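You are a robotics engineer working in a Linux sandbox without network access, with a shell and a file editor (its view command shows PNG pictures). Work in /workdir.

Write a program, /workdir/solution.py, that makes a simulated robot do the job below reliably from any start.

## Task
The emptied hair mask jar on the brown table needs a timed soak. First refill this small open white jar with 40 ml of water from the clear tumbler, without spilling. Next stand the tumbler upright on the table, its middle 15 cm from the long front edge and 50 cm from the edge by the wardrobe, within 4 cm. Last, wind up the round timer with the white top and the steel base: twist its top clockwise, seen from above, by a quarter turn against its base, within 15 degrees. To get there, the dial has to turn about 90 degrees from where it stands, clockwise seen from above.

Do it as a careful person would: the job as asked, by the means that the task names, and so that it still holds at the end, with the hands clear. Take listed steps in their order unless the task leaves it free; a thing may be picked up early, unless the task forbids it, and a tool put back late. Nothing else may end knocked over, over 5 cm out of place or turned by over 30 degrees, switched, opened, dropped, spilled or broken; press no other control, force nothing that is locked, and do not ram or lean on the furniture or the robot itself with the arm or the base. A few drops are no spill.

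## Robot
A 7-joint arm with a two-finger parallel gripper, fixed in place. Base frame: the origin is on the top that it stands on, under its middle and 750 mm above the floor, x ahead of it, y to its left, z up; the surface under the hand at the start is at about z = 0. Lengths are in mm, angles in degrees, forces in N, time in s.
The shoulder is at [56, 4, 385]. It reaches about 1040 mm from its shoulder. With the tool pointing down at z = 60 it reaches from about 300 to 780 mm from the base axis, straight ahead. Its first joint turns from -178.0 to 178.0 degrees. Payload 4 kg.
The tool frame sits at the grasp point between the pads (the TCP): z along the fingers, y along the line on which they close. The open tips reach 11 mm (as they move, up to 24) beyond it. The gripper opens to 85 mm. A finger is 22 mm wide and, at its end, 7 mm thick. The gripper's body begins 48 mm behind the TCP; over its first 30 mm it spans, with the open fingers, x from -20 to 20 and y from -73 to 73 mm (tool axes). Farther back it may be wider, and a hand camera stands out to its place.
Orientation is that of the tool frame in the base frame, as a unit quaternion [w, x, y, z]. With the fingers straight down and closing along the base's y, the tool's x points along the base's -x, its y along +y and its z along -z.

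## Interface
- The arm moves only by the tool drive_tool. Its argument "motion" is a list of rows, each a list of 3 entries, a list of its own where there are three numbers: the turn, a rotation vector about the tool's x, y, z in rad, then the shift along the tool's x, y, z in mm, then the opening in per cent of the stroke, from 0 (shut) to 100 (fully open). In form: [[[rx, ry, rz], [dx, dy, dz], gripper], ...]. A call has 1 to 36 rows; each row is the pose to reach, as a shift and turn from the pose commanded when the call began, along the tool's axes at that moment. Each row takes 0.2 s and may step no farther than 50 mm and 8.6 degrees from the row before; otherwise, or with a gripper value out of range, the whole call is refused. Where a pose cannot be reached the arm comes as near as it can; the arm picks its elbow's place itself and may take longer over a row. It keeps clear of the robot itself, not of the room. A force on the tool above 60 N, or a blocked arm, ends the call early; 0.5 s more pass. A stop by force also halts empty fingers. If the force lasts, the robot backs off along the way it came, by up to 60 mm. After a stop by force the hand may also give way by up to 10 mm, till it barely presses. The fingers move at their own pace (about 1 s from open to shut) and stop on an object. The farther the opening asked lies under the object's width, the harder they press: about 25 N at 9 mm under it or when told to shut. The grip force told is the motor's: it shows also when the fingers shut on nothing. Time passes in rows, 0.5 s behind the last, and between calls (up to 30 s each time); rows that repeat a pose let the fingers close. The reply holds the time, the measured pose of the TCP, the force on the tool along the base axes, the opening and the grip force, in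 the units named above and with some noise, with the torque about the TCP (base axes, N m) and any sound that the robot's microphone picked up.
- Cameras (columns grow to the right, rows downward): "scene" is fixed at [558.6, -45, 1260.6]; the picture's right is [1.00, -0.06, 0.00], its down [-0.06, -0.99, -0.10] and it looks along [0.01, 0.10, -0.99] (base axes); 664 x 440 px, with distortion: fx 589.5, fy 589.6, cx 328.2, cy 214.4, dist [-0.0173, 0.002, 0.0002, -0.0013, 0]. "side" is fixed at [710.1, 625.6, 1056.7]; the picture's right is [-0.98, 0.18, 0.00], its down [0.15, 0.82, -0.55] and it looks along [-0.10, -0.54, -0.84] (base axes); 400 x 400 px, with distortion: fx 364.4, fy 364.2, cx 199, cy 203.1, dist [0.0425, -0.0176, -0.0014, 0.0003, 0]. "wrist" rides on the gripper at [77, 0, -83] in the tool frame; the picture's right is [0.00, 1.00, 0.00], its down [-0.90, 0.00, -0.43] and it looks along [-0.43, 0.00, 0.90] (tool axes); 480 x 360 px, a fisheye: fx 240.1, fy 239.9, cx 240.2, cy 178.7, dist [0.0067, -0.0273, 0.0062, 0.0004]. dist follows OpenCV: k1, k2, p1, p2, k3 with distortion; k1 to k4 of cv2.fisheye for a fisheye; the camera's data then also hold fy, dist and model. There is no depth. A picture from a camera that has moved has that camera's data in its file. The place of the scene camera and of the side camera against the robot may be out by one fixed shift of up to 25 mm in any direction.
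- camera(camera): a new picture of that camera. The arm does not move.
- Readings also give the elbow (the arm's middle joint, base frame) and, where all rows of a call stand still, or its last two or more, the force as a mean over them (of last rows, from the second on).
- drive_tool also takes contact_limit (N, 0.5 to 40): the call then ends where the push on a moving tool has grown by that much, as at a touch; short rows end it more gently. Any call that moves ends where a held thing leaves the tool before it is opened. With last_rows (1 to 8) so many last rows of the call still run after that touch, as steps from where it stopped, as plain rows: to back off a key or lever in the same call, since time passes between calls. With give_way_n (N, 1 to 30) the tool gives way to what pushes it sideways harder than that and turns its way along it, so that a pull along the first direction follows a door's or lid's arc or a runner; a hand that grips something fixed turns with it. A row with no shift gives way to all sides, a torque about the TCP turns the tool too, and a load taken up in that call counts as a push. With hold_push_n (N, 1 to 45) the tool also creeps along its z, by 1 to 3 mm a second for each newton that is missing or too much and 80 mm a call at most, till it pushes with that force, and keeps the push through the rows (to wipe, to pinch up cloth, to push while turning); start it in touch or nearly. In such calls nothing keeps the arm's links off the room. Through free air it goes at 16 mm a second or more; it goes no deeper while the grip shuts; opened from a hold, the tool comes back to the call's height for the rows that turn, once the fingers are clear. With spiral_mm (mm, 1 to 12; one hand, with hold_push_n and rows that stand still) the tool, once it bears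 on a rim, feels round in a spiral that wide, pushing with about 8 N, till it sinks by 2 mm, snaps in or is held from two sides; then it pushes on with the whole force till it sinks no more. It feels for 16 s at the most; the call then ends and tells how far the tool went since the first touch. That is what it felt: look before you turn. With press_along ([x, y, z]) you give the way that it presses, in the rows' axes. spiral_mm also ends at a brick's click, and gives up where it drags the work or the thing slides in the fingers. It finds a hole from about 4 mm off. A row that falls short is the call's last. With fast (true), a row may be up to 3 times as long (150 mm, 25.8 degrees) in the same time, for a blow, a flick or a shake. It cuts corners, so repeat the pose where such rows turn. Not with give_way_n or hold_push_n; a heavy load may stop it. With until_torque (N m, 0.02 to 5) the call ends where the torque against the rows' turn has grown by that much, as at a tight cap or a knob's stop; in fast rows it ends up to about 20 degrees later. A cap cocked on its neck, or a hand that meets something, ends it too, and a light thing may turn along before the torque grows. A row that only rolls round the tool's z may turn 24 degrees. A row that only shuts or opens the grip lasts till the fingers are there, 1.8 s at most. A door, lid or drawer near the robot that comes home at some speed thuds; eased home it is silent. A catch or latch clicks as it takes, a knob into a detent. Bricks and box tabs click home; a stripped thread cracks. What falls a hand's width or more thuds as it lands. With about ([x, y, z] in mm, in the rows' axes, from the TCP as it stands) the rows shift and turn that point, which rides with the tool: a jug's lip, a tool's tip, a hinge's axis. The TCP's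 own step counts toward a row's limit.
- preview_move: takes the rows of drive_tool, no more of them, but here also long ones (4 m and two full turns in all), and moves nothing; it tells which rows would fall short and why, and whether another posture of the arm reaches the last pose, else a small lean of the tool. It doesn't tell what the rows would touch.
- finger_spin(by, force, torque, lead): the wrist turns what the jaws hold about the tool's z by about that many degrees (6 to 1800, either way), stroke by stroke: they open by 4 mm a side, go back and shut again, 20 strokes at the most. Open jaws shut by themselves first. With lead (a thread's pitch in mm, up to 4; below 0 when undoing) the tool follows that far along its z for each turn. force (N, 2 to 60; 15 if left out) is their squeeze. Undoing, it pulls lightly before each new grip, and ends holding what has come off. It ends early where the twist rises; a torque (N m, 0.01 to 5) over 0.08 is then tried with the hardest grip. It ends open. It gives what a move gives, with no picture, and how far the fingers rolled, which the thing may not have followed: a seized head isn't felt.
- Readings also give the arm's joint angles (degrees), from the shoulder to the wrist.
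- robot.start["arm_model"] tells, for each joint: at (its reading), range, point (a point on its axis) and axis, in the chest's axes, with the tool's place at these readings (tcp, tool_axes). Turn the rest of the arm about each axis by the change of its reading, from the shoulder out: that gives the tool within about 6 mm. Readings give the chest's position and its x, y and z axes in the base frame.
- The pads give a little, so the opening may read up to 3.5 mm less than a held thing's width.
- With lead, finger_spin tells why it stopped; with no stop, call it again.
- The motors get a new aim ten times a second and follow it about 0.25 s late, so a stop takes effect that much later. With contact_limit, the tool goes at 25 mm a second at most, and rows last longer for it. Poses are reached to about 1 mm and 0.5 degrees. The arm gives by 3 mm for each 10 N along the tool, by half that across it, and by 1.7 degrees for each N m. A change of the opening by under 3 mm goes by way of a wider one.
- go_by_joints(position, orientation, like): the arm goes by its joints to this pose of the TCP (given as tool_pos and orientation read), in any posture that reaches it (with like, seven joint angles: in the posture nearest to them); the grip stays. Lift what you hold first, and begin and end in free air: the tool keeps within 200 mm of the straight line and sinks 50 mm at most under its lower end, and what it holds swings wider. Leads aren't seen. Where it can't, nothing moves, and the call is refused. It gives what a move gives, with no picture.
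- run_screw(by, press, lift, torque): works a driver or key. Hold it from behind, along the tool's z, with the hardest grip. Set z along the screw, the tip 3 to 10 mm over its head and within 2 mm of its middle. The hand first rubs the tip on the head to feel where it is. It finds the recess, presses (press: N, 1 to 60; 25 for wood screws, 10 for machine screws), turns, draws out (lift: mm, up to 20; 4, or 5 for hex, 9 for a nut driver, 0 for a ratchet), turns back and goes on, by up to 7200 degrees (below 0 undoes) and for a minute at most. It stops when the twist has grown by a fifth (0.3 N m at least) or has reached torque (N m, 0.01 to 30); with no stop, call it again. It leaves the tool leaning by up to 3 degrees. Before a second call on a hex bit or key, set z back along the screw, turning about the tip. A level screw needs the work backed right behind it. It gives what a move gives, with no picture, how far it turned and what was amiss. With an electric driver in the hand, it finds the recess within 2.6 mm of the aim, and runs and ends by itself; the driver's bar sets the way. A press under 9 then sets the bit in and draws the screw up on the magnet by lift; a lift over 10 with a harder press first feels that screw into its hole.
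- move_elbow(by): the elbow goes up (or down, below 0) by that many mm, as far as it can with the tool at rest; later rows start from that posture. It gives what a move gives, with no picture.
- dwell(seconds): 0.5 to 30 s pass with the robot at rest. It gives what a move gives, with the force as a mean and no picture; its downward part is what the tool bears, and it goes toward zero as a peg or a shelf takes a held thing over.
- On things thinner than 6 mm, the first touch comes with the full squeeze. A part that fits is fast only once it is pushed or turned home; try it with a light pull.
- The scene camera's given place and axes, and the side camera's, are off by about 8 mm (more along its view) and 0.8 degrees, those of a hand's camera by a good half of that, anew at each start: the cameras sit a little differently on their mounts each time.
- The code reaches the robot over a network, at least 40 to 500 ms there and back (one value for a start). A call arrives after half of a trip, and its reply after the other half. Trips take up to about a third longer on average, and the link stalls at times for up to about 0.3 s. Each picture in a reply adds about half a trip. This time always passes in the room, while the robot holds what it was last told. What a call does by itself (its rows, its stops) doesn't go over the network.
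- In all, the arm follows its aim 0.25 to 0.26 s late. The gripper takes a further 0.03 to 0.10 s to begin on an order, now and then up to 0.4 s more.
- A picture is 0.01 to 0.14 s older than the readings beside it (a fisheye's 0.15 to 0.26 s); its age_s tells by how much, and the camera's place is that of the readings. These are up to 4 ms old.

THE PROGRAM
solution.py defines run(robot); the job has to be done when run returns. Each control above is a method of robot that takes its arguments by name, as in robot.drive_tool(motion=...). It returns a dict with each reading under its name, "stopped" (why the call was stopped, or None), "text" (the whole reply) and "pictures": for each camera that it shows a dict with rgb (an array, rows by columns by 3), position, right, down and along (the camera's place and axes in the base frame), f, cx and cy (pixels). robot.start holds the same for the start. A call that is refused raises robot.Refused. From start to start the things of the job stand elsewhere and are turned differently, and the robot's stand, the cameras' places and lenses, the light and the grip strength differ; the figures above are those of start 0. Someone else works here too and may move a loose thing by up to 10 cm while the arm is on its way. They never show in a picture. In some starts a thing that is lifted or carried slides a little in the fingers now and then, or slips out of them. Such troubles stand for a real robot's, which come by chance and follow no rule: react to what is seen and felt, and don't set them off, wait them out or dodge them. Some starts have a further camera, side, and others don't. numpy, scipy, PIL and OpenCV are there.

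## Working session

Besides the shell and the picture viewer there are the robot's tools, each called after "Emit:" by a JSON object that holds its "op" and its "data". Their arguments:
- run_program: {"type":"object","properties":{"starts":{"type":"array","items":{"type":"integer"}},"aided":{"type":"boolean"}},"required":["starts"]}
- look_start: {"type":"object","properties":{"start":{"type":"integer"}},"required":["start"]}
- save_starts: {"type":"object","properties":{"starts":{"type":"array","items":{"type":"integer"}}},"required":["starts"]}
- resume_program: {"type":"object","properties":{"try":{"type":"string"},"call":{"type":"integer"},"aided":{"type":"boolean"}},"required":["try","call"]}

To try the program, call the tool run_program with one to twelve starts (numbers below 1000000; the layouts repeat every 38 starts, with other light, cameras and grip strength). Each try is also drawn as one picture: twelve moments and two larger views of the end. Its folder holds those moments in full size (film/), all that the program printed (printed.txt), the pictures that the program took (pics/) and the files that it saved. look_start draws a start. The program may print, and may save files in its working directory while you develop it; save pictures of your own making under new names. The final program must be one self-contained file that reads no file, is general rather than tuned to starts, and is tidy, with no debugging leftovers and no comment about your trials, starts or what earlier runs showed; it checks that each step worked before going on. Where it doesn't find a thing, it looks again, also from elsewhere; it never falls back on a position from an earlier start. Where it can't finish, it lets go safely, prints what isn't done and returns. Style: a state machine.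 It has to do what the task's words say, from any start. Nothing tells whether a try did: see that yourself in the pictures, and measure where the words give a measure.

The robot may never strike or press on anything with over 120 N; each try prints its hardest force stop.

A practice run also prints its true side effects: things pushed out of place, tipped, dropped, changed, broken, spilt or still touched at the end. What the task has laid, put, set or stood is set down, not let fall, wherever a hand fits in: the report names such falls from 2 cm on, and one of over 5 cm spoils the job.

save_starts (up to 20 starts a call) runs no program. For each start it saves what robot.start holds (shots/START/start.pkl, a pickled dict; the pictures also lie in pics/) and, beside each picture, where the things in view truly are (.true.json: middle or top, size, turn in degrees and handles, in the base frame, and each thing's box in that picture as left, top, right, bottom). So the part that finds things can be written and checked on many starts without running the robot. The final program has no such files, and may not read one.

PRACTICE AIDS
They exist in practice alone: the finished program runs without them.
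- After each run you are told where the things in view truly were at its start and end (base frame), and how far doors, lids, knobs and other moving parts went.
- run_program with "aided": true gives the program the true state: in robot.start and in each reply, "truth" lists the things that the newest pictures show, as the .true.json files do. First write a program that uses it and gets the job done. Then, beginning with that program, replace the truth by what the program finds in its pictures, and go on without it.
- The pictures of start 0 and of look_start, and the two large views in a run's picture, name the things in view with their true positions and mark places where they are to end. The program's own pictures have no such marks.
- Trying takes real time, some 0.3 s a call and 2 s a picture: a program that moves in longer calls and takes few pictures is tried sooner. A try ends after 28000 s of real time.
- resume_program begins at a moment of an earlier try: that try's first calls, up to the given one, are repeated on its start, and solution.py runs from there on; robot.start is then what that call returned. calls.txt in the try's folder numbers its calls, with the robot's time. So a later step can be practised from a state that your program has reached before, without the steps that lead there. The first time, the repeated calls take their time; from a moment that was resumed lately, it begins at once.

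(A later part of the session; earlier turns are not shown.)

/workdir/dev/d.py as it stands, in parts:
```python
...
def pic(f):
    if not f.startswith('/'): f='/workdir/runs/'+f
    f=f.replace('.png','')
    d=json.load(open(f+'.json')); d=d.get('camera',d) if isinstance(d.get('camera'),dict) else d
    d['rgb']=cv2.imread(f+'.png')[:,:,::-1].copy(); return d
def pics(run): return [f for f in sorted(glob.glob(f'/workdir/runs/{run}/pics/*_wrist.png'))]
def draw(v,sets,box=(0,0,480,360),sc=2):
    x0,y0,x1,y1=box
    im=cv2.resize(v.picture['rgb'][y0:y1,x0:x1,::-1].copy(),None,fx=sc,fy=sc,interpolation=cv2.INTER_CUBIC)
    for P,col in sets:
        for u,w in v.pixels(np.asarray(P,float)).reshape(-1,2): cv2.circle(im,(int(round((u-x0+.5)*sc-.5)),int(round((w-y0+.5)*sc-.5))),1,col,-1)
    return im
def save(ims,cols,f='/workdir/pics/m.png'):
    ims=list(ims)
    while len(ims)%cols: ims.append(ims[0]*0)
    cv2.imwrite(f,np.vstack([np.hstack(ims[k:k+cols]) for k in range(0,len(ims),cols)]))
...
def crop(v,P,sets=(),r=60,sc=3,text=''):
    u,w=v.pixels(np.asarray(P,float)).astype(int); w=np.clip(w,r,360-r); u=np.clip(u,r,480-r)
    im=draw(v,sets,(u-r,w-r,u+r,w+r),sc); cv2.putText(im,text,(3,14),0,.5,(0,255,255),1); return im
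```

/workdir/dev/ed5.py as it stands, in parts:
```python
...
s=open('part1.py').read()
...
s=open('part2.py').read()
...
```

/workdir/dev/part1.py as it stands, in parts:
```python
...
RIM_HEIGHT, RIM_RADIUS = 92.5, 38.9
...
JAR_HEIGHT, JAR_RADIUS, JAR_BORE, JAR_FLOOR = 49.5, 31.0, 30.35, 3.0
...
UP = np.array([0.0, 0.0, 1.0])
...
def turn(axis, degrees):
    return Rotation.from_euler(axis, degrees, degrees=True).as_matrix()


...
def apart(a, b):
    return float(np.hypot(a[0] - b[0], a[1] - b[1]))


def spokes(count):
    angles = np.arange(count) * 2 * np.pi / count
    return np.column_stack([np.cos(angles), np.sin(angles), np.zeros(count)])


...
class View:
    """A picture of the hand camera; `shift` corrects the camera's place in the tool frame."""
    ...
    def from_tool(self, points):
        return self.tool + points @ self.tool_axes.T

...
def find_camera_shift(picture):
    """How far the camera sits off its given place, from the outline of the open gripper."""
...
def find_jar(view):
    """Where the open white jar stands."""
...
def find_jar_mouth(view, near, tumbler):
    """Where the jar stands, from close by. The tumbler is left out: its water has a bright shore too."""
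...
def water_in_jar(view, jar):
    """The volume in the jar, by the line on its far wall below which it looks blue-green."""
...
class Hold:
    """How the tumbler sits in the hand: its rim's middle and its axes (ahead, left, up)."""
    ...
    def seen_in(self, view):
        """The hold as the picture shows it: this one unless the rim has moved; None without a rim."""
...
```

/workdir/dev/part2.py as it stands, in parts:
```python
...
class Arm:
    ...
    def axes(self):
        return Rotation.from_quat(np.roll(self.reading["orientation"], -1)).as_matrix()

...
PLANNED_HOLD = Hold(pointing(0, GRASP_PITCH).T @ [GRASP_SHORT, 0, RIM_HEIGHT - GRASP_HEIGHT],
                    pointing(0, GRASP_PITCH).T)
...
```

Emit:
{"op": "run_program", "data": {"starts": [40,41,42,43,44,45,46,47,48,49,50,51]}}

```text
start 40: the program ran to its end; ended at 146 s after 79 calls; force stops 0; side effects: none; picture: runs/013_start40/film.png
truly, at the start (base frame, mm): tumbler middle [470.0, 70.0, 46.0], turned 0.0 degrees; hair mask jar middle [522.0, -20.0, 25.0], turned -4.0 degrees; table front strip top [510.0, -22.0, 0.0], turned 0.0 degrees; dial middle [770.0, -10.0, 103.0], turned to 0.0 degrees (shut 0.0, open 355.0); trinket box lid middle [436.0, 543.0, 154.0], turned to -0.0 degrees (shut 0.0, open 105.0); card wallet flap middle [480.0, 497.0, 119.0], turned to -0.0 degrees (shut 0.0, open 170.0); card wallet middle [480.0, 497.0, 112.0], turned 54.0 degrees; trinket box middle [436.0, 543.0, 127.0], turned 54.0 degrees; sticker booklet cover middle [457.0, 529.0, 108.0], turned to -0.0 degrees (shut 0.0, open 180.0); sticker booklet middle [457.0, 529.0, 106.0], turned 54.0 degrees; radio tuning knob middle [455.0, 431.0, 27.0], turned to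 0.0 degrees (shut 0.0, open 270.0); radio volume knob middle [474.0, 457.0, 27.0], turned to 0.0 degrees (shut 0.0, open 270.0); hand towel middle [458.0, 560.0, 89.0], its own corners [[560.0, 594.0, 85.0], [451.0, 455.0, 81.0], [470.0, 447.0, 93.0], [572.0, 568.0, 65.0]], 20% lying open; charging cable middle [523.0, 351.0, 12.0]; phone middle [297.0, 246.0, 5.0], turned -129.0 degrees; charging plug middle [405.0, 174.0, 3.0], turned -129.0 degrees
truly, at the end (base frame, mm): tumbler middle [381.0, 2.0, 46.0], turned -34.0 degrees; hair mask jar middle [522.0, -20.0, 25.0], turned -4.0 degrees; table front strip top [510.0, -22.0, 0.0], turned 0.0 degrees; dial middle [772.0, -10.0, 103.0], turned to 91.9 degrees (shut 0.0, open 355.0); kitchen timer middle [772.0, -10.0, 72.0], turned -1.0 degrees; folded hand towel middle [770.0, -10.0, 27.0], turned 0.0 degrees
truly, parts that move: dial turns from 0 (shut) to 355 (open) degrees: 0 at the start, 0 to 93.5 on the way, 91.9 at the end; trinket box lid turns from 0 (shut) to 105 (open) degrees: -0 at the start, -0 to -0 on the way, -0 at the end; card wallet flap turns from 0 (shut) to 170 (open) degrees: -0 at the start, -0 to -0 on the way, -0 at the end; sticker booklet cover turns from 0 (shut) to 180 (open) degrees: -0 at the start, -0 to -0 on the way, -0 at the end; radio tuning knob turns from 0 (shut) to 270 (open) degrees: 0 at the start, 0 to 0 on the way, 0 at the end; radio volume knob turns from 0 (shut) to 270 (open) degrees: 0 at the start, 0 to 0 on the way, 0 at the end; orange hair clip jaw turns from 0 (shut) to 26 (open) degrees: -0 at the start, -0 to -0 on the way, -0 at the end; pin box lid turns from 0 (shut) to 115 (open) degrees: -0 at the start, -0 to -0 on the way, -0 at the end
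The jar holds 41 ml; the timer is wound by 92 degrees.
The job is done.

start 41: the program ran to its end; ended at 173 s after 77 calls; force stops 0; side effects: none; picture: runs/013_start41/film.png
truly, at the start (base frame, mm): tumbler middle [556.0, -37.0, 46.0], turned 127.0 degrees; hair mask jar middle [537.0, 92.0, 25.0], turned 156.0 degrees; table front strip top [510.0, 28.0, 0.0], turned 0.0 degrees; dial middle [770.0, 40.0, 103.0], turned to 0.0 degrees (shut 0.0, open 355.0); trinket box lid middle [436.0, 593.0, 154.0], turned to -0.0 degrees (shut 0.0, open 105.0); card wallet flap middle [480.0, 547.0, 119.0], turned to -0.0 degrees (shut 0.0, open 170.0); card wallet middle [480.0, 547.0, 112.0], turned 54.0 degrees; trinket box middle [436.0, 593.0, 127.0], turned 54.0 degrees; phone middle [297.0, 296.0, 5.0], turned -129.0 degrees; sticker booklet cover middle [457.0, 579.0, 108.0], turned to -0.0 degrees (shut 0.0, open 180.0); sticker booklet middle [457.0, 579.0, 106.0], turned 54.0 degrees; charging plug middle [405.0, 224.0, 3.0], turned -129.0 degrees; radio tuning knob middle [455.0, 481.0, 27.0], turned to 0.0 degrees (shut 0.0, open 270.0); folded notice middle [206.0, 223.0, 15.0], its own corners [[242.0, 140.0, 0.0], [258.0, 160.0, 57.0], [134.0, 261.0, 57.0], [117.0, 241.0, 0.0]], 53% lying open; radio volume knob middle [474.0, 507.0, 27.0], turned to 0.0 degrees (shut 0.0, open 270.0); hand towel middle [458.0, 610.0, 89.0], its own corners [[560.0, 644.0, 85.0], [451.0, 505.0, 81.0], [470.0, 497.0, 93.0], [572.0, 618.0, 65.0]], 20% lying open
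truly, at the end (base frame, mm): tumbler middle [376.0, 58.0, 46.0], turned 171.0 degrees; hair mask jar middle [537.0, 92.0, 25.0], turned 156.0 degrees; table front strip top [510.0, 28.0, 0.0], turned 0.0 degrees; dial middle [772.0, 42.0, 103.0], turned to 94.6 degrees (shut 0.0, open 355.0); kitchen timer middle [772.0, 42.0, 72.0], turned 3.0 degrees; folded hand towel middle [770.0, 40.0, 27.0], turned 0.0 degrees
truly, parts that move: dial turns from 0 (shut) to 355 (open) degrees: 0 at the start, 0 to 96.9 on the way, 94.6 at the end; trinket box lid turns from 0 (shut) to 105 (open) degrees: -0 at the start, -0 to -0 on the way, -0 at the end; card wallet flap turns from 0 (shut) to 170 (open) degrees: -0 at the start, -0 to -0 on the way, -0 at the end; sticker booklet cover turns from 0 (shut) to 180 (open) degrees: -0 at the start, -0 to -0 on the way, -0 at the end; radio tuning knob turns from 0 (shut) to 270 (open) degrees: 0 at the start, 0 to 0 on the way, 0 at the end; radio volume knob turns from 0 (shut) to 270 (open) degrees: 0 at the start, 0 to 0 on the way, 0 at the end; orange hair clip jaw turns from 0 (shut) to 26 (open) degrees: -0 at the start, -0 to -0 on the way, -0 at the end; pin box lid turns from 0 (shut) to 115 (open) degrees: -0 at the start, -0 to -0 on the way, -0 at the end
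The jar holds 38 ml; the timer is wound by 94 degrees.
The job is done.

start 42: the program ran to its end; ended at 142 s after 77 calls; force stops 0; side effects: none; picture: runs/013_start42/film.png
truly, at the start (base frame, mm): tumbler middle [510.0, -53.0, 46.0], turned -173.0 degrees; hair mask jar middle [559.0, 52.0, 25.0], turned 93.0 degrees; table front strip top [510.0, -22.0, 0.0], turned 0.0 degrees; dial middle [770.0, -10.0, 103.0], turned to 0.0 degrees (shut 0.0, open 355.0)
truly, at the end (base frame, mm): tumbler middle [387.0, 6.0, 46.0], turned -144.0 degrees; hair mask jar middle [559.0, 52.0, 25.0], turned 93.0 degrees; table front strip top [510.0, -22.0, 0.0], turned 0.0 degrees; dial middle [772.0, -12.0, 103.0], turned to 92.1 degrees (shut 0.0, open 355.0); kitchen timer middle [772.0, -12.0, 72.0], turned 0.0 degrees; folded hand towel middle [770.0, -10.0, 27.0], turned 0.0 degrees
truly, parts that move: dial turns from 0 (shut) to 355 (open) degrees: 0 at the start, 0 to 93.6 on the way, 92.1 at the end; trinket box lid turns from 0 (shut) to 105 (open) degrees: -0 at the start, -0 to -0 on the way, -0 at the end; card wallet flap turns from 0 (shut) to 170 (open) degrees: -0 at the start, -0 to -0 on the way, -0 at the end; sticker booklet cover turns from 0 (shut) to 180 (open) degrees: -0 at the start, -0 to -0 on the way, -0 at the end; radio tuning knob turns from 0 (shut) to 270 (open) degrees: 0 at the start, 0 to 0 on the way, 0 at the end; radio volume knob turns from 0 (shut) to 270 (open) degrees: 0 at the start, 0 to 0 on the way, 0 at the end; orange hair clip jaw turns from 0 (shut) to 26 (open) degrees: -0 at the start, -0 to -0 on the way, -0 at the end; pin box lid turns from 0 (shut) to 115 (open) degrees: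 -0 at the start, -0 to -0 on the way, -0 at the end
The jar holds 41 ml; the timer is wound by 93 degrees.
The job is done.

start 43: the program ran to its end; ended at 164 s after 79 calls; force stops 0; side effects: none; picture: runs/013_start43/film.png
truly, at the start (base frame, mm): tumbler middle [467.0, 32.0, 46.0], turned -24.0 degrees; hair mask jar middle [529.0, -82.0, 25.0], turned 154.0 degrees; table front strip top [510.0, -22.0, 0.0], turned 0.0 degrees; dial middle [770.0, -10.0, 103.0], turned to 0.0 degrees (shut 0.0, open 355.0)
truly, at the end (base frame, mm): tumbler middle [389.0, 3.0, 46.0], turned -34.0 degrees; hair mask jar middle [529.0, -82.0, 25.0], turned 154.0 degrees; table front strip top [510.0, -22.0, 0.0], turned 0.0 degrees; dial middle [772.0, -9.0, 103.0], turned to 89.5 degrees (shut 0.0, open 355.0); kitchen timer middle [772.0, -9.0, 72.0], turned -2.0 degrees; folded hand towel middle [770.0, -10.0, 27.0], turned 0.0 degrees
truly, parts that move: dial turns from 0 (shut) to 355 (open) degrees: 0 at the start, 0 to 91.7 on the way, 89.5 at the end; trinket box lid turns from 0 (shut) to 105 (open) degrees: -0 at the start, -0 to -0 on the way, -0 at the end; card wallet flap turns from 0 (shut) to 170 (open) degrees: -0 at the start, -0 to -0 on the way, -0 at the end; sticker booklet cover turns from 0 (shut) to 180 (open) degrees: -0 at the start, -0 to -0 on the way, -0 at the end; radio tuning knob turns from 0 (shut) to 270 (open) degrees: 0 at the start, 0 to 0 on the way, 0 at the end; radio volume knob turns from 0 (shut) to 270 (open) degrees: 0 at the start, 0 to 0 on the way, 0 at the end; orange hair clip jaw turns from 0 (shut) to 26 (open) degrees: -0 at the start, -0 to -0 on the way, -0 at the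 end; pin box lid turns from 0 (shut) to 115 (open) degrees: -0 at the start, -0 to -0 on the way, -0 at the end
The jar holds 39 ml; the timer is wound by 91 degrees.
The job is done.

start 44: the program ran to its end; ended at 161 s after 79 calls; force stops 0; side effects: none; picture: runs/013_start44/film.png
truly, at the start (base frame, mm): tumbler middle [457.0, 18.0, 46.0], turned 175.0 degrees; hair mask jar middle [561.0, -32.0, 25.0], turned -143.0 degrees; table front strip top [510.0, -22.0, 0.0], turned 0.0 degrees; dial middle [770.0, -10.0, 103.0], turned to 0.0 degrees (shut 0.0, open 355.0)
truly, at the end (base frame, mm): tumbler middle [388.0, -1.0, 46.0], turned 166.0 degrees; hair mask jar middle [561.0, -32.0, 25.0], turned -143.0 degrees; table front strip top [510.0, -22.0, 0.0], turned 0.0 degrees; dial middle [771.0, -10.0, 103.0], turned to 90.3 degrees (shut 0.0, open 355.0); kitchen timer middle [771.0, -10.0, 72.0], turned -2.0 degrees; folded hand towel middle [770.0, -10.0, 27.0], turned 0.0 degrees
truly, parts that move: dial turns from 0 (shut) to 355 (open) degrees: 0 at the start, 0 to 92.3 on the way, 90.3 at the end; trinket box lid turns from 0 (shut) to 105 (open) degrees: -0 at the start, -0 to -0 on the way, -0 at the end; card wallet flap turns from 0 (shut) to 170 (open) degrees: -0 at the start, -0 to -0 on the way, -0 at the end; sticker booklet cover turns from 0 (shut) to 180 (open) degrees: -0 at the start, -0 to -0 on the way, -0 at the end; radio tuning knob turns from 0 (shut) to 270 (open) degrees: 0 at the start, 0 to 0 on the way, 0 at the end; radio volume knob turns from 0 (shut) to 270 (open) degrees: 0 at the start, 0 to 0 on the way, 0 at the end; orange hair clip jaw turns from 0 (shut) to 26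 (open) degrees: -0 at the start, -0 to -0 on the way, -0 at the end; pin box lid turns from 0 (shut) to 115 (open) degrees: -0 at the start, -0 to -0 on the way, -0 at the end
The jar holds 39 ml; the timer is wound by 90 degrees.
The job is done.

start 45: the program ran to its end; ended at 200 s after 115 calls; force stops 0; side effects: none; picture: runs/013_start45/film.png
truly, at the start (base frame, mm): tumbler middle [510.0, -68.0, 46.0], turned 54.0 degrees; hair mask jar middle [483.0, 54.0, 25.0], turned 121.0 degrees; table front strip top [460.0, -22.0, 0.0], turned 0.0 degrees; dial middle [720.0, -10.0, 103.0], turned to 0.0 degrees (shut 0.0, open 355.0); kitchen timer middle [720.0, -10.0, 72.0], turned 0.0 degrees; folded hand towel middle [720.0, -10.0, 27.0], turned 0.0 degrees
truly, at the end (base frame, mm): tumbler middle [331.0, 4.0, 46.0], turned 110.0 degrees; hair mask jar middle [485.0, 80.0, 25.0], turned 122.0 degrees; table front strip top [460.0, -22.0, 0.0], turned 0.0 degrees; dial middle [721.0, -10.0, 103.0], turned to 91.7 degrees (shut 0.0, open 355.0); kitchen timer middle [721.0, -10.0, 72.0], turned -1.0 degrees; folded hand towel middle [720.0, -10.0, 27.0], turned 0.0 degrees
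truly, parts that move: dial turns from 0 (shut) to 355 (open) degrees: 0 at the start, 0 to 93.4 on the way, 91.7 at the end; trinket box lid turns from 0 (shut) to 105 (open) degrees: -0 at the start, -0 to -0 on the way, -0 at the end; card wallet flap turns from 0 (shut) to 170 (open) degrees: -0 at the start, -0 to -0 on the way, -0 at the end; sticker booklet cover turns from 0 (shut) to 180 (open) degrees: -0 at the start, -0 to -0 on the way, -0 at the end; radio tuning knob turns from 0 (shut) to 270 (open) degrees: 0 at the start, 0 to 0 on the way, 0 at the end; radio volume knob turns from 0 (shut) to 270 (open) degrees: 0 at the start, 0 to 0 on the way, 0 at the end; orange hair clip jaw turns from 0 (shut) to 26 (open) degrees: -0 at the start, -0 to -0 on the way, -0 at the end; pin box lid turns from 0 (shut) to 115 (open) degrees: -0 at the start, -0 to -0 on the way, -0 at the end
gauge_jar: the tumbler has slid too far in the fingers
The jar holds 42 ml; the timer is wound by 93 degrees.
The job is done.

start 46: the program ran to its end; ended at 143 s after 79 calls; force stops 0; side effects: none; picture: runs/013_start46/film.png
truly, at the start (base frame, mm): tumbler middle [474.0, 18.0, 46.0], turned 161.0 degrees; hair mask jar middle [490.0, -94.0, 25.0], turned 83.0 degrees; table front strip top [510.0, -22.0, 0.0], turned 0.0 degrees; dial middle [770.0, -10.0, 103.0], turned to 0.0 degrees (shut 0.0, open 355.0); trinket box lid middle [436.0, 543.0, 154.0], turned to -0.0 degrees (shut 0.0, open 105.0); card wallet flap middle [480.0, 497.0, 119.0], turned to -0.0 degrees (shut 0.0, open 170.0); card wallet middle [480.0, 497.0, 112.0], turned 54.0 degrees; trinket box middle [436.0, 543.0, 127.0], turned 54.0 degrees; sticker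 booklet cover middle [457.0, 529.0, 108.0], turned to -0.0 degrees (shut 0.0, open 180.0); sticker booklet middle [457.0, 529.0, 106.0], turned 54.0 degrees; radio tuning knob middle [455.0, 431.0, 27.0], turned to 0.0 degrees (shut 0.0, open 270.0); hand towel middle [458.0, 560.0, 89.0], its own corners [[560.0, 594.0, 85.0], [451.0, 455.0, 81.0], [470.0, 447.0, 93.0], [572.0, 568.0, 65.0]], 20% lying open; radio volume knob middle [474.0, 457.0, 27.0], turned to 0.0 degrees (shut 0.0, open 270.0); charging cable middle [523.0, 351.0, 12.0]; radio middle [450.0, 533.0, 37.0], turned 55.0 degrees; phone middle [297.0, 246.0, 5.0], turned -129.0 degrees
truly, at the end (base frame, mm): tumbler middle [389.0, -1.0, 46.0], turned 146.0 degrees; hair mask jar middle [490.0, -94.0, 25.0], turned 83.0 degrees; table front strip top [510.0, -22.0, 0.0], turned 0.0 degrees; dial middle [770.0, -9.0, 103.0], turned to 91.9 degrees (shut 0.0, open 355.0); kitchen timer middle [770.0, -9.0, 72.0], turned 0.0 degrees; folded hand towel middle [770.0, -10.0, 27.0], turned 0.0 degrees
truly, parts that move: dial turns from 0 (shut) to 355 (open) degrees: 0 at the start, 0 to 94 on the way, 91.9 at the end; trinket box lid turns from 0 (shut) to 105 (open) degrees: -0 at the start, -0 to -0 on the way, -0 at the end; card wallet flap turns from 0 (shut) to 170 (open) degrees: -0 at the start, -0 to -0 on the way, -0 at the end; sticker booklet cover turns from 0 (shut) to 180 (open) degrees: -0 at the start, -0 to -0 on the way, -0 at the end; radio tuning knob turns from 0 (shut) to 270 (open) degrees: 0 at the start, 0 to 0 on the way, 0 at the end; radio volume knob turns from 0 (shut) to 270 (open) degrees: 0 at the start, 0 to 0 on the way, 0 at the end; orange hair clip jaw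 turns from 0 (shut) to 26 (open) degrees: -0 at the start, -0 to -0 on the way, -0 at the end; right arm of the glasses turns from 0 (shut) to 78 (open) degrees: -0 at the start, -0 to -0 on the way, -0 at the end
The jar holds 41 ml; the timer is wound by 91 degrees.
The job is done.

start 47: the program ran to its end; ended at 132 s after 77 calls; force stops 0; side effects: none; picture: runs/013_start47/film.png
truly, at the start (base frame, mm): tumbler middle [496.0, -3.0, 46.0], turned 59.0 degrees; hair mask jar middle [504.0, 104.0, 25.0], turned 3.0 degrees; table front strip top [510.0, 28.0, 0.0], turned 0.0 degrees; dial middle [770.0, 40.0, 103.0], turned to 0.0 degrees (shut 0.0, open 355.0); charging plug middle [405.0, 224.0, 3.0], turned -129.0 degrees; charging cable middle [523.0, 401.0, 12.0]; kitchen timer middle [770.0, 40.0, 72.0], turned 0.0 degrees; orange hair clip jaw middle [687.0, 339.0, 8.0], turned to -0.0 degrees (shut 0.0, open 26.0); orange hair clip middle [685.0, 338.0, 1.0], turned 29.0 degrees; phone middle [297.0, 296.0, 5.0], turned -129.0 degrees; dressing comb middle [728.0, 270.0, 3.0], turned 71.0 degrees; card wallet flap middle [480.0, 547.0, 119.0], turned to -0.0 degrees (shut 0.0, open 170.0); card wallet middle [480.0, 547.0, 112.0], turned 54.0 degrees; radio tuning knob middle [455.0, 481.0, 27.0], turned to 0.0 degrees (shut 0.0, open 270.0); folded hand towel middle [770.0, 40.0, 27.0], turned 0.0 degrees; folded notice middle [206.0, 223.0, 15.0], its own corners [[242.0, 140.0, 0.0], [258.0, 160.0, 57.0], [134.0, 261.0, 57.0], [117.0, 241.0, 0.0]], 53% lying open
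truly, at the end (base frame, mm): tumbler middle [392.0, 52.0, 46.0], turned 84.0 degrees; hair mask jar middle [504.0, 104.0, 25.0], turned 3.0 degrees; table front strip top [510.0, 28.0, 0.0], turned 0.0 degrees; dial middle [771.0, 40.0, 103.0], turned to 91.2 degrees (shut 0.0, open 355.0); kitchen timer middle [771.0, 40.0, 72.0], turned -1.0 degrees; folded hand towel middle [770.0, 40.0, 27.0], turned 0.0 degrees
truly, parts that move: dial turns from 0 (shut) to 355 (open) degrees: 0 at the start, 0 to 92.9 on the way, 91.2 at the end; orange hair clip jaw turns from 0 (shut) to 26 (open) degrees: -0 at the start, -0 to -0 on the way, -0 at the end; card wallet flap turns from 0 (shut) to 170 (open) degrees: -0 at the start, -0 to -0 on the way, -0 at the end; radio tuning knob turns from 0 (shut) to 270 (open) degrees: 0 at the start, 0 to 0 on the way, 0 at the end; trinket box lid turns from 0 (shut) to 105 (open) degrees: -0 at the start, -0 to -0 on the way, -0 at the end; sticker booklet cover turns from 0 (shut) to 180 (open) degrees: -0 at the start, -0 to -0 on the way, -0 at the end; radio volume knob turns from 0 (shut) to 270 (open) degrees: 0 at the start, 0 to 0 on the way, 0 at the end; pin box lid turns from 0 (shut) to 115 (open) degrees: -0 at the start, -0 to -0 on the way, -0 at the end
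The jar holds 40 ml; the timer is wound by 91 degrees.
The job is done.

start 48: the program ran to its end; ended at 153 s after 79 calls; force stops 0; side effects: none; picture: runs/013_start48/film.png
truly, at the start (base frame, mm): tumbler middle [461.0, 59.0, 46.0], turned -37.0 degrees; hair mask jar middle [507.0, -72.0, 25.0], turned 7.0 degrees; table front strip top [510.0, -22.0, 0.0], turned 0.0 degrees; dial middle [770.0, -10.0, 103.0], turned to 0.0 degrees (shut 0.0, open 355.0); kitchen timer middle [770.0, -10.0, 72.0], turned 0.0 degrees; folded hand towel middle [770.0, -10.0, 27.0], turned 0.0 degrees
truly, at the end (base frame, mm): tumbler middle [378.0, 2.0, 46.0], turned -66.0 degrees; hair mask jar middle [507.0, -72.0, 25.0], turned 7.0 degrees; table front strip top [510.0, -22.0, 0.0], turned 0.0 degrees; dial middle [771.0, -10.0, 103.0], turned to 90.3 degrees (shut 0.0, open 355.0); kitchen timer middle [771.0, -10.0, 72.0], turned -2.0 degrees; folded hand towel middle [770.0, -10.0, 27.0], turned 0.0 degrees
truly, parts that move: dial turns from 0 (shut) to 355 (open) degrees: 0 at the start, 0 to 91.9 on the way, 90.3 at the end; trinket box lid turns from 0 (shut) to 105 (open) degrees: -0 at the start, -0 to -0 on the way, -0 at the end; card wallet flap turns from 0 (shut) to 170 (open) degrees: -0 at the start, -0 to -0 on the way, -0 at the end; sticker booklet cover turns from 0 (shut) to 180 (open) degrees: -0 at the start, -0 to -0 on the way, -0 at the end; radio tuning knob turns from 0 (shut) to 270 (open) degrees: 0 at the start, 0 to 0 on the way, 0 at the end; radio volume knob turns from 0 (shut) to 270 (open) degrees: 0 at the start, 0 to 0 on the way, 0 at the end; orange hair clip jaw turns from 0 (shut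) to 26 (open) degrees: -0 at the start, -0 to -0 on the way, -0 at the end; right arm of the glasses turns from 0 (shut) to 78 (open) degrees: -0 at the start, -0 to -0 on the way, -0 at the end
The jar holds 39 ml; the timer is wound by 89 degrees.
The job is done.

start 49: the program ran to its end; ended at 140 s after 77 calls; force stops 0; side effects: none; picture: runs/013_start49/film.png
truly, at the start (base frame, mm): tumbler middle [456.0, 87.0, 46.0], turned -93.0 degrees; hair mask jar middle [585.0, 56.0, 25.0], turned 121.0 degrees; table front strip top [510.0, 28.0, 0.0], turned 0.0 degrees; dial middle [770.0, 40.0, 103.0], turned to 0.0 degrees (shut 0.0, open 355.0); kitchen timer middle [770.0, 40.0, 72.0], turned 0.0 degrees; folded hand towel middle [770.0, 40.0, 27.0], turned 0.0 degrees; charging plug middle [405.0, 224.0, 3.0], turned -129.0 degrees; dressing comb middle [728.0, 270.0, 3.0], turned 71.0 degrees; orange hair clip jaw middle [687.0, 339.0, 8.0], turned to -0.0 degrees (shut 0.0, open 26.0); orange hair clip middle [685.0, 338.0, 1.0], turned 29.0 degrees
truly, at the end (base frame, mm): tumbler middle [391.0, 49.0, 46.0], turned -87.0 degrees; hair mask jar middle [585.0, 56.0, 25.0], turned 121.0 degrees; table front strip top [510.0, 28.0, 0.0], turned 0.0 degrees; dial middle [771.0, 39.0, 103.0], turned to 90.4 degrees (shut 0.0, open 355.0); kitchen timer middle [771.0, 39.0, 72.0], turned -2.0 degrees; folded hand towel middle [770.0, 40.0, 27.0], turned 0.0 degrees
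truly, parts that move: dial turns from 0 (shut) to 355 (open) degrees: 0 at the start, 0 to 92 on the way, 90.4 at the end; orange hair clip jaw turns from 0 (shut) to 26 (open) degrees: -0 at the start, -0 to -0 on the way, -0 at the end; trinket box lid turns from 0 (shut) to 105 (open) degrees: -0 at the start, -0 to -0 on the way, -0 at the end; card wallet flap turns from 0 (shut) to 170 (open) degrees: -0 at the start, -0 to -0 on the way, -0 at the end; sticker booklet cover turns from 0 (shut) to 180 (open) degrees: -0 at the start, -0 to -0 on the way, -0 at the end; radio tuning knob turns from 0 (shut) to 270 (open) degrees: 0 at the start, 0 to 0 on the way, 0 at the end; radio volume knob turns from 0 (shut) to 270 (open) degrees: 0 at the start, 0 to 0 on the way, 0 at the end; pin box lid turns from 0 (shut) to 115 (open) degrees: -0 at the start, -0 to -0 on the way, -0 at the end
The jar holds 41 ml; the timer is wound by 90 degrees.
The job is done.

start 50: the program ran to its end; ended at 150 s after 77 calls; force stops 0; side effects: none; picture: runs/013_start50/film.png
truly, at the start (base frame, mm): tumbler middle [584.0, -65.0, 46.0], turned -1.0 degrees; hair mask jar middle [490.0, 31.0, 25.0], turned -17.0 degrees; table front strip top [510.0, -22.0, 0.0], turned 0.0 degrees; dial middle [770.0, -10.0, 103.0], turned to 0.0 degrees (shut 0.0, open 355.0); charging plug middle [405.0, 174.0, 3.0], turned -129.0 degrees; phone middle [297.0, 246.0, 5.0], turned -129.0 degrees; folded notice middle [206.0, 173.0, 15.0], its own corners [[242.0, 90.0, 0.0], [258.0, 110.0, 57.0], [134.0, 211.0, 57.0], [117.0, 191.0, 0.0]], 53% lying open; charging cable middle [523.0, 351.0, 12.0]; radio tuning knob middle [455.0, 431.0, 27.0],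 turned to 0.0 degrees (shut 0.0, open 270.0); card wallet flap middle [480.0, 497.0, 119.0], turned to -0.0 degrees (shut 0.0, open 170.0); card wallet middle [480.0, 497.0, 112.0], turned 54.0 degrees; trinket box lid middle [436.0, 543.0, 154.0], turned to -0.0 degrees (shut 0.0, open 105.0); radio volume knob middle [474.0, 457.0, 27.0], turned to 0.0 degrees (shut 0.0, open 270.0); sticker booklet cover middle [457.0, 529.0, 108.0], turned to -0.0 degrees (shut 0.0, open 180.0); sticker booklet middle [457.0, 529.0, 106.0], turned 54.0 degrees; trinket box middle [436.0, 543.0, 127.0], turned 54.0 degrees
truly, at the end (base frame, mm): tumbler middle [388.0, 1.0, 46.0], turned 39.0 degrees; hair mask jar middle [490.0, 31.0, 25.0], turned -17.0 degrees; table front strip top [510.0, -22.0, 0.0], turned 0.0 degrees; dial middle [771.0, -11.0, 103.0], turned to 91.7 degrees (shut 0.0, open 355.0); kitchen timer middle [771.0, -11.0, 72.0], turned 0.0 degrees; folded hand towel middle [770.0, -10.0, 27.0], turned 0.0 degrees
truly, parts that move: dial turns from 0 (shut) to 355 (open) degrees: 0 at the start, 0 to 93.6 on the way, 91.7 at the end; radio tuning knob turns from 0 (shut) to 270 (open) degrees: 0 at the start, 0 to 0 on the way, 0 at the end; card wallet flap turns from 0 (shut) to 170 (open) degrees: -0 at the start, -0 to -0 on the way, -0 at the end; trinket box lid turns from 0 (shut) to 105 (open) degrees: -0 at the start, -0 to -0 on the way, -0 at the end; radio volume knob turns from 0 (shut) to 270 (open) degrees: 0 at the start, 0 to 0 on the way, 0 at the end; sticker booklet cover turns from 0 (shut) to 180 (open) degrees: -0 at the start, -0 to -0 on the way, -0 at the end; orange hair clip jaw turns from 0 (shut) to 26 (open) degrees: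 -0 at the start, -0 to -0 on the way, -0 at the end; pin box lid turns from 0 (shut) to 115 (open) degrees: -0 at the start, -0 to -0 on the way, -0 at the end
The jar holds 41 ml; the timer is wound by 91 degrees.
The job is done.

start 51: the program ran to its end; ended at 164 s after 79 calls; force stops 0; side effects: none; picture: runs/013_start51/film.png
truly, at the start (base frame, mm): tumbler middle [567.0, 66.0, 46.0], turned 164.0 degrees; hair mask jar middle [561.0, -46.0, 25.0], turned 9.0 degrees; table front strip top [510.0, -22.0, 0.0], turned 0.0 degrees; dial middle [770.0, -10.0, 103.0], turned to 0.0 degrees (shut 0.0, open 355.0); kitchen timer middle [770.0, -10.0, 72.0], turned 0.0 degrees; folded hand towel middle [770.0, -10.0, 27.0], turned 0.0 degrees
truly, at the end (base frame, mm): tumbler middle [387.0, 0.0, 46.0], turned 135.0 degrees; hair mask jar middle [561.0, -46.0, 25.0], turned 9.0 degrees; table front strip top [510.0, -22.0, 0.0], turned 0.0 degrees; dial middle [772.0, -10.0, 103.0], turned to 89.8 degrees (shut 0.0, open 355.0); kitchen timer middle [772.0, -10.0, 72.0], turned -2.0 degrees; folded hand towel middle [770.0, -10.0, 27.0], turned 0.0 degrees
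truly, parts that move: dial turns from 0 (shut) to 355 (open) degrees: 0 at the start, 0 to 91.6 on the way, 89.8 at the end; trinket box lid turns from 0 (shut) to 105 (open) degrees: -0 at the start, -0 to -0 on the way, -0 at the end; card wallet flap turns from 0 (shut) to 170 (open) degrees: -0 at the start, -0 to -0 on the way, -0 at the end; sticker booklet cover turns from 0 (shut) to 180 (open) degrees: -0 at the start, -0 to -0 on the way, -0 at the end; radio tuning knob turns from 0 (shut) to 270 (open) degrees: 0 at the start, 0 to 0 on the way, 0 at the end; radio volume knob turns from 0 (shut) to 270 (open) degrees: 0 at the start, 0 to 0 on the way, 0 at the end; orange hair clip jaw turns from 0 (shut) to 26 (open) degrees: -0 at the start, -0 to -0 on the way, -0 at the end; right arm of the glasses turns from 0 (shut) to 78 (open) degrees: -0 at the start, -0 to -0 on the way, -0 at the end
The jar holds 40 ml; the timer is wound by 89 degrees.
The job is done.
```

```bash
cd /workdir; cat dev/part1.py dev/part2.py | cmp - solution.py && echo same; ls runs/013_start45 runs/013_start45/pics | head -70 | tr '\n' ' '; echo; cut -c1-150 runs/013_start45/calls.txt | sed -n 1,100p
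```

```text
same
runs/013_start45: calls.txt film film.png pics printed.txt solution.py  runs/013_start45/pics: 000_scene.json 000_scene.png 000_side.json 000_side.png 000_wrist.json 000_wrist.png 004_wrist.json 004_wrist.png 008_wrist.json 008_wrist.png 012_wrist.json 012_wrist.png 016_wrist.json 016_wrist.png 022_wrist.json 022_wrist.png 028_wrist.json 028_wrist.png 032_wrist.json 032_wrist.png 036_wrist.json 036_wrist.png 039_wrist.json 039_wrist.png 042_wrist.json 042_wrist.png 056_wrist.json 056_wrist.png 060_wrist.json 060_wrist.png 064_wrist.json 064_wrist.png 070_wrist.json 070_wrist.png 076_wrist.json 076_wrist.png 080_wrist.json 080_wrist.png 084_wrist.json 084_wrist.png 090_wrist.json 090_wrist.png 093_wrist.json 093_wrist.png 099_wrist.json 099_wrist.png 105_wrist.json 105_wrist.png 113_wrist.json 113_wrist.png 116_wrist.json 116_wrist.png 121_wrist.json 121_wrist.png 124_wrist.json 124_wrist.png 135_wrist.json 135_wrist.png 139_wrist.json 139_wrist.png 142_wrist.json 
1 11.7 s go_by_joints
2 12.8 s dwell
3 12.9 s camera
4 15.7 s go_by_joints
5 16.8 s dwell
6 16.8 s camera
7 21.8 s drive_tool
8 22.9 s dwell
9 22.9 s camera
10 27.8 s drive_tool
11 28.9 s dwell
12 29.0 s camera
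13 30.4 s drive_tool
14 33.6 s drive_tool
15 35.3 s drive_tool
16 36.4 s dwell
17 36.4 s camera
18 38.5 s drive_tool
19 40.0 s dwell
20 42.7 s drive_tool
21 43.8 s dwell
22 43.8 s camera
23 47.5 s drive_tool
24 48.6 s dwell
25 48.7 s camera
26 52.4 s drive_tool
27 53.7 s dwell
28 53.8 s camera
29 56.0 s drive_tool
30 57.1 s dwell
31 57.2 s camera
32 58.9 s dwell
33 59.0 s camera
34 62.8 s drive_tool
35 63.8 s drive_tool
36 64.8 s drive_tool
37 67.2 s drive_tool
38 68.5 s drive_tool
39 70.5 s drive_tool
40 71.9 s drive_tool
41 72.9 s drive_tool
42 74.7 s drive_tool
43 75.8 s dwell
44 75.8 s camera
45 80.5 s drive_tool
46 81.6 s dwell
47 81.7 s camera
48 86.6 s drive_tool
49 87.7 s dwell
50 87.8 s camera
51 89.5 s drive_tool
52 92.7 s drive_tool
53 94.2 s drive_tool
54 95.3 s dwell
55 95.4 s camera
56 97.7 s drive_tool
57 99.3 s dwell
58 101.0 s drive_tool
59 102.0 s dwell
60 102.1 s camera
61 105.9 s drive_tool
62 106.9 s dwell
63 107.0 s camera
64 110.4 s drive_tool
65 111.5 s dwell
66 111.5 s camera
67 115.4 s drive_tool
68 117.0 s dwell
69 119.4 s drive_tool
70 120.5 s dwell
71 120.6 s camera
72 124.0 s drive_tool
73 125.1 s dwell
74 125.2 s camera
75 128.9 s drive_tool
76 130.5 s dwell
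77 132.9 s drive_tool
78 134.0 s dwell
79 134.1 s camera
80 138.3 s drive_tool
81 145.3 s drive_tool
82 146.4 s dwell
83 146.5 s camera
84 148.0 s drive_tool
85 150.9 s drive_tool
86 152.3 s drive_tool
87 154.3 s drive_tool
88 155.7 s drive_tool
89 156.8 s dwell
90 156.9 s camera
91 159.8 s drive_tool
92 160.9 s dwell
93 161.0 s camera
94 165.8 s drive_tool
95 166.8 s drive_tool
96 167.9 s dwell
97 168.0 s camera
98 171.0 s drive_tool
99 172.1 s dwell
100 172.2 s camera
```

View /workdir/runs/013_start45/film.png

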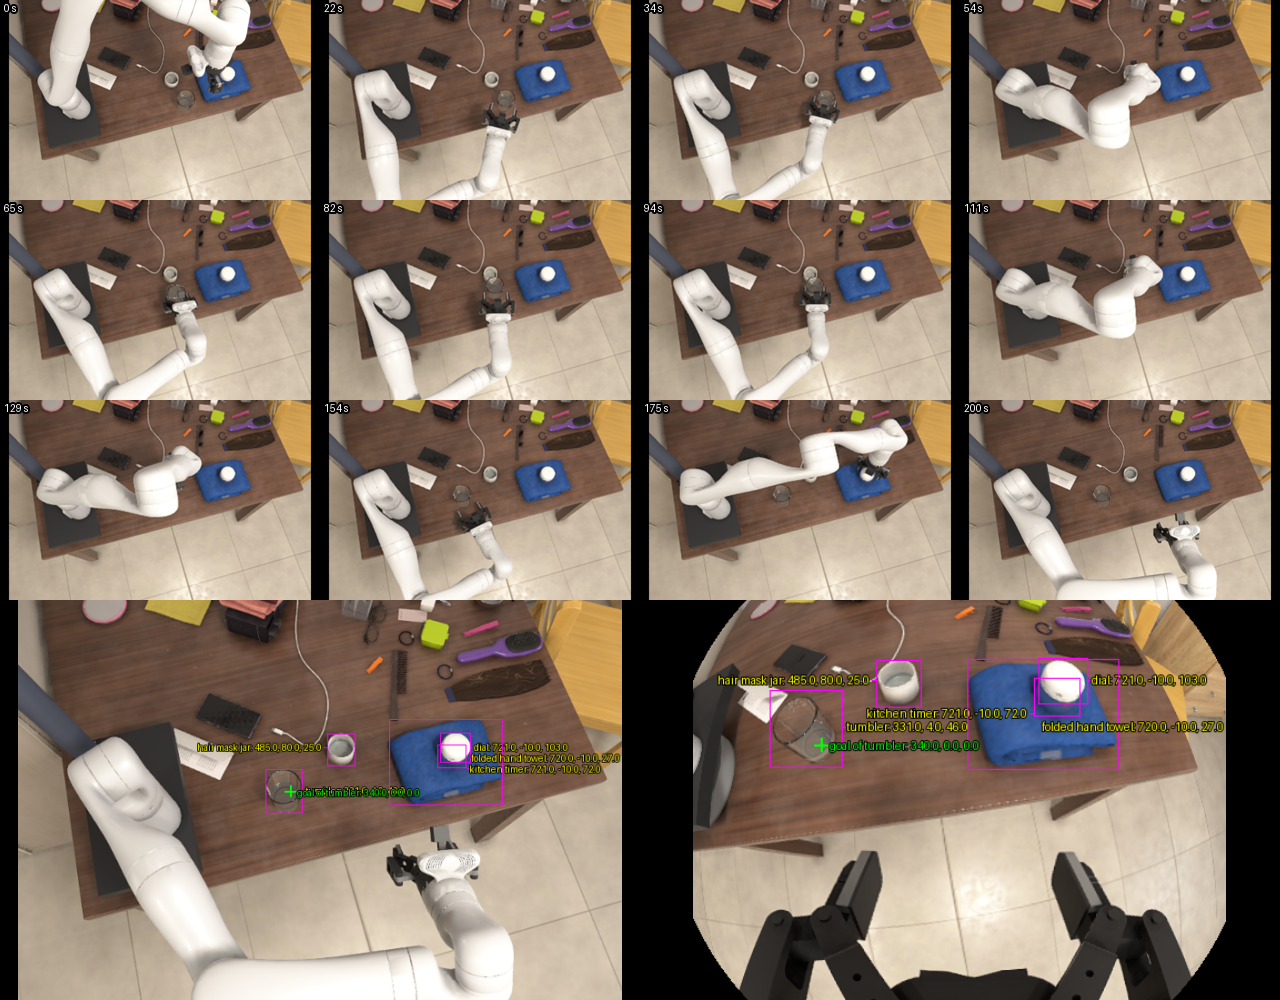

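```bash
cd /workdir/dev; cat > c10.py <<'E'
from d import *
exec(open('part2.py').read())
P=pics('013_start45'); sh=find_camera_shift(pic(P[2])); print(sh)
V={f[-13:-10]:View(pic(f),sh) for f in P}
v=V['022']; left=-v.tool_axes[:,1]; h=np.degrees(np.arctan2(-left[0],left[1]))
up=v.tool_axes.T@turn('z',h); s=Hold(PLANNED_HOLD.rim,up).seen_in(v); H=H0=Hold(s.rim,up,s.outline); ims=[]
for k in('022','028','032','036','039','042'):
    v=V[k]; H=H.seen_in(v); ax=v.tool_axes@H.axes; rim=v.from_tool(H.rim)
    j=find_jar_mouth(v,np.array([483,54,0.]),np.array([483,-38,0.]))
    print(k,'tool',v.tool,'rim(tool)',H.rim,'tip',Rotation.from_matrix(H0.axes.T@H.axes).as_euler('xyz',degrees=True)[1].round(1),'tilt',np.degrees(np.arccos(ax[2,2])).round(1),'rim',rim,'jar',j)
    ims.append(draw(v,[(v.from_tool(H.rim+RIM_RADIUS*spokes(40)@H.axes.T),(0,255,0)),(np.array([483,54,JAR_HEIGHT])+JAR_RADIUS*spokes(30),(0,0,255))],sc=1))
save(ims,3)
E
python c10.py
```

```text
[ 5.62 -3.25 -2.44]
022 tool [507.6  -69.76  50.11] rim(tool) [ 40.63   0.85 -10.68] tip 0.0 tilt nan rim [510.25 -67.19  91.97] jar [483.74  58.02   0.  ]
028 tool [475.28 -40.14  65.39] rim(tool) [ 40.63   0.85 -10.68] tip 0.0 tilt nan rim [476.5  -36.56 107.24] jar None
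032 tool [475.17 -57.17  90.36] rim(tool) [ 40.63   0.85 -10.68] tip 0.0 tilt 39.9 rim [478.67 -27.74 120.16] jar [483.98  54.75   0.  ]
036 tool [476.91  -1.23  90.22] rim(tool) [25.83  0.99  3.2 ] tip -19.0 tilt 34.9 rim [480.1   24.27  94.48] jar [485.85  80.57   0.  ]
039 tool [477.38 -10.94 118.22] rim(tool) [25.83  0.99  3.2 ] tip -19.0 tilt 39.6 rim [480.63  14.82 120.33] jar [485.91  80.74   0.  ]
042 tool [477.38 -10.94 118.22] rim(tool) [25.83  0.99  3.2 ] tip -19.0 tilt 39.6 rim [480.63  14.82 120.33] jar [485.91  80.76   0.  ]/workdir/dev/c10.py:10: RuntimeWarning: invalid value encountered in arccos
  print(k,'tool',v.tool,'rim(tool)',H.rim,'tip',Rotation.from_matrix(H0.axes.T@H.axes).as_euler('xyz',degrees=True)[1].round(1),'tilt',np.degrees(np.arccos(ax[2,2])).round(1),'rim',rim,'jar',j)
```

View /workdir/pics/m.png

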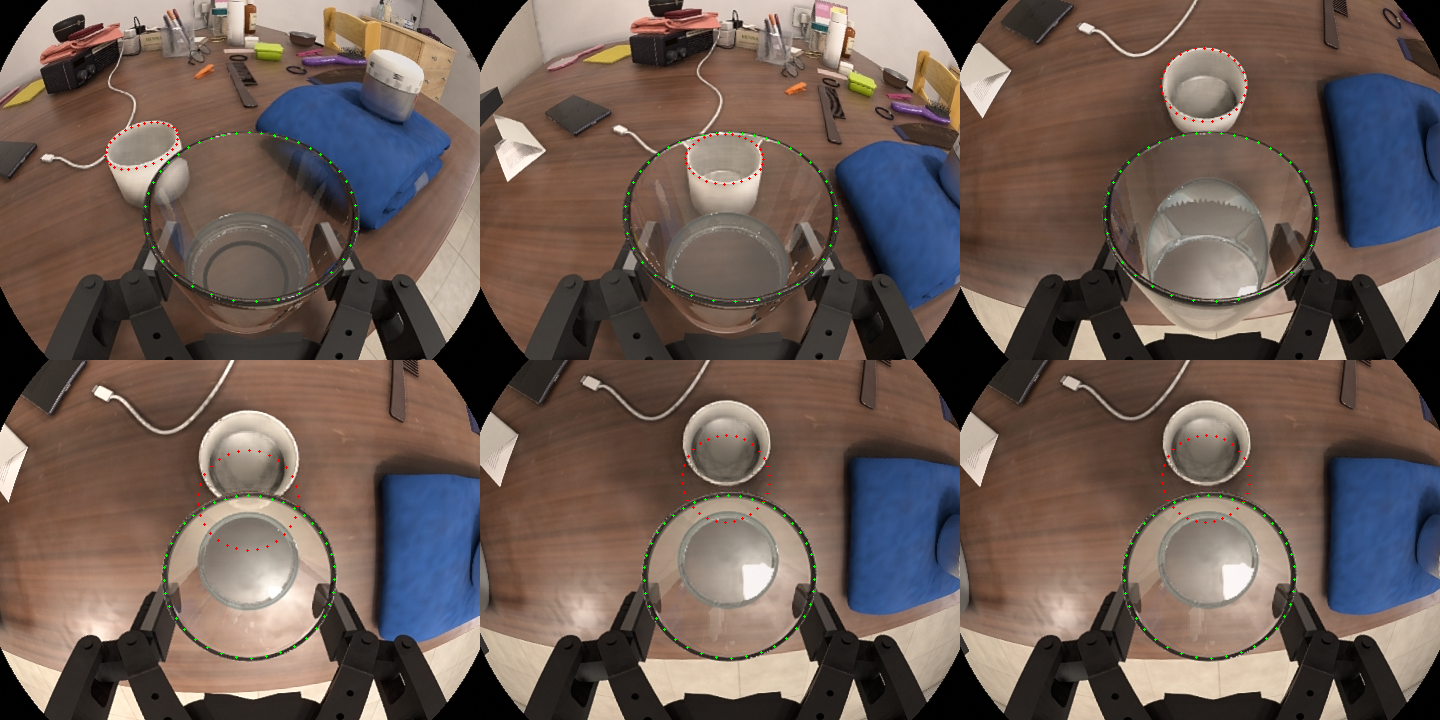

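```bash
cd /workdir/dev; cat > ends.py <<'E'
"""End check of unaided runs: last gauge picture and last overview, per start."""
from d import *
exec(open('part2.py').read())
from multiprocessing import Pool
def one(d):
    run=d.split('/')[-1]; P=pics(run); sh=find_camera_shift(pic(P[2])); V=[View(pic(f),sh) for f in P[1:]]
    e=V[-1]; jar=find_jar(e)
    G=[v for v in V if 75<v.tool[2]<135 and -v.tool_axes[2,2]>.7 and jar is not None and apart(v.tool,jar)<150]
    g=G[-1]; j=find_jar_mouth(g,jar,jar+[500,0,0]); w=water_in_jar(g,j)
    a=crop(g,j+30*UP,r=60,sc=1.5,text=f'{run[9:]} {w:.1f}ml')
    b=draw(e,[],(60,20,400,200),1)
    return np.hstack([a,b]),f'{run[9:]}:{w:.1f}'
if __name__=='__main__':
    D=sorted(glob.glob(f'/workdir/runs/{sys.argv[1]}_start*'),key=lambda d:int(d.split('start')[-1]))
    R=Pool().map(one,D); save([r[0] for r in R],3); print(*[r[1] for r in R])
E
python ends.py 013
```

```text
40:41.4 41:38.5 42:41.4 43:38.8 44:39.4 45:42.2 46:41.1 47:39.6 48:39.1 49:40.8 50:41.4 51:40.2
```

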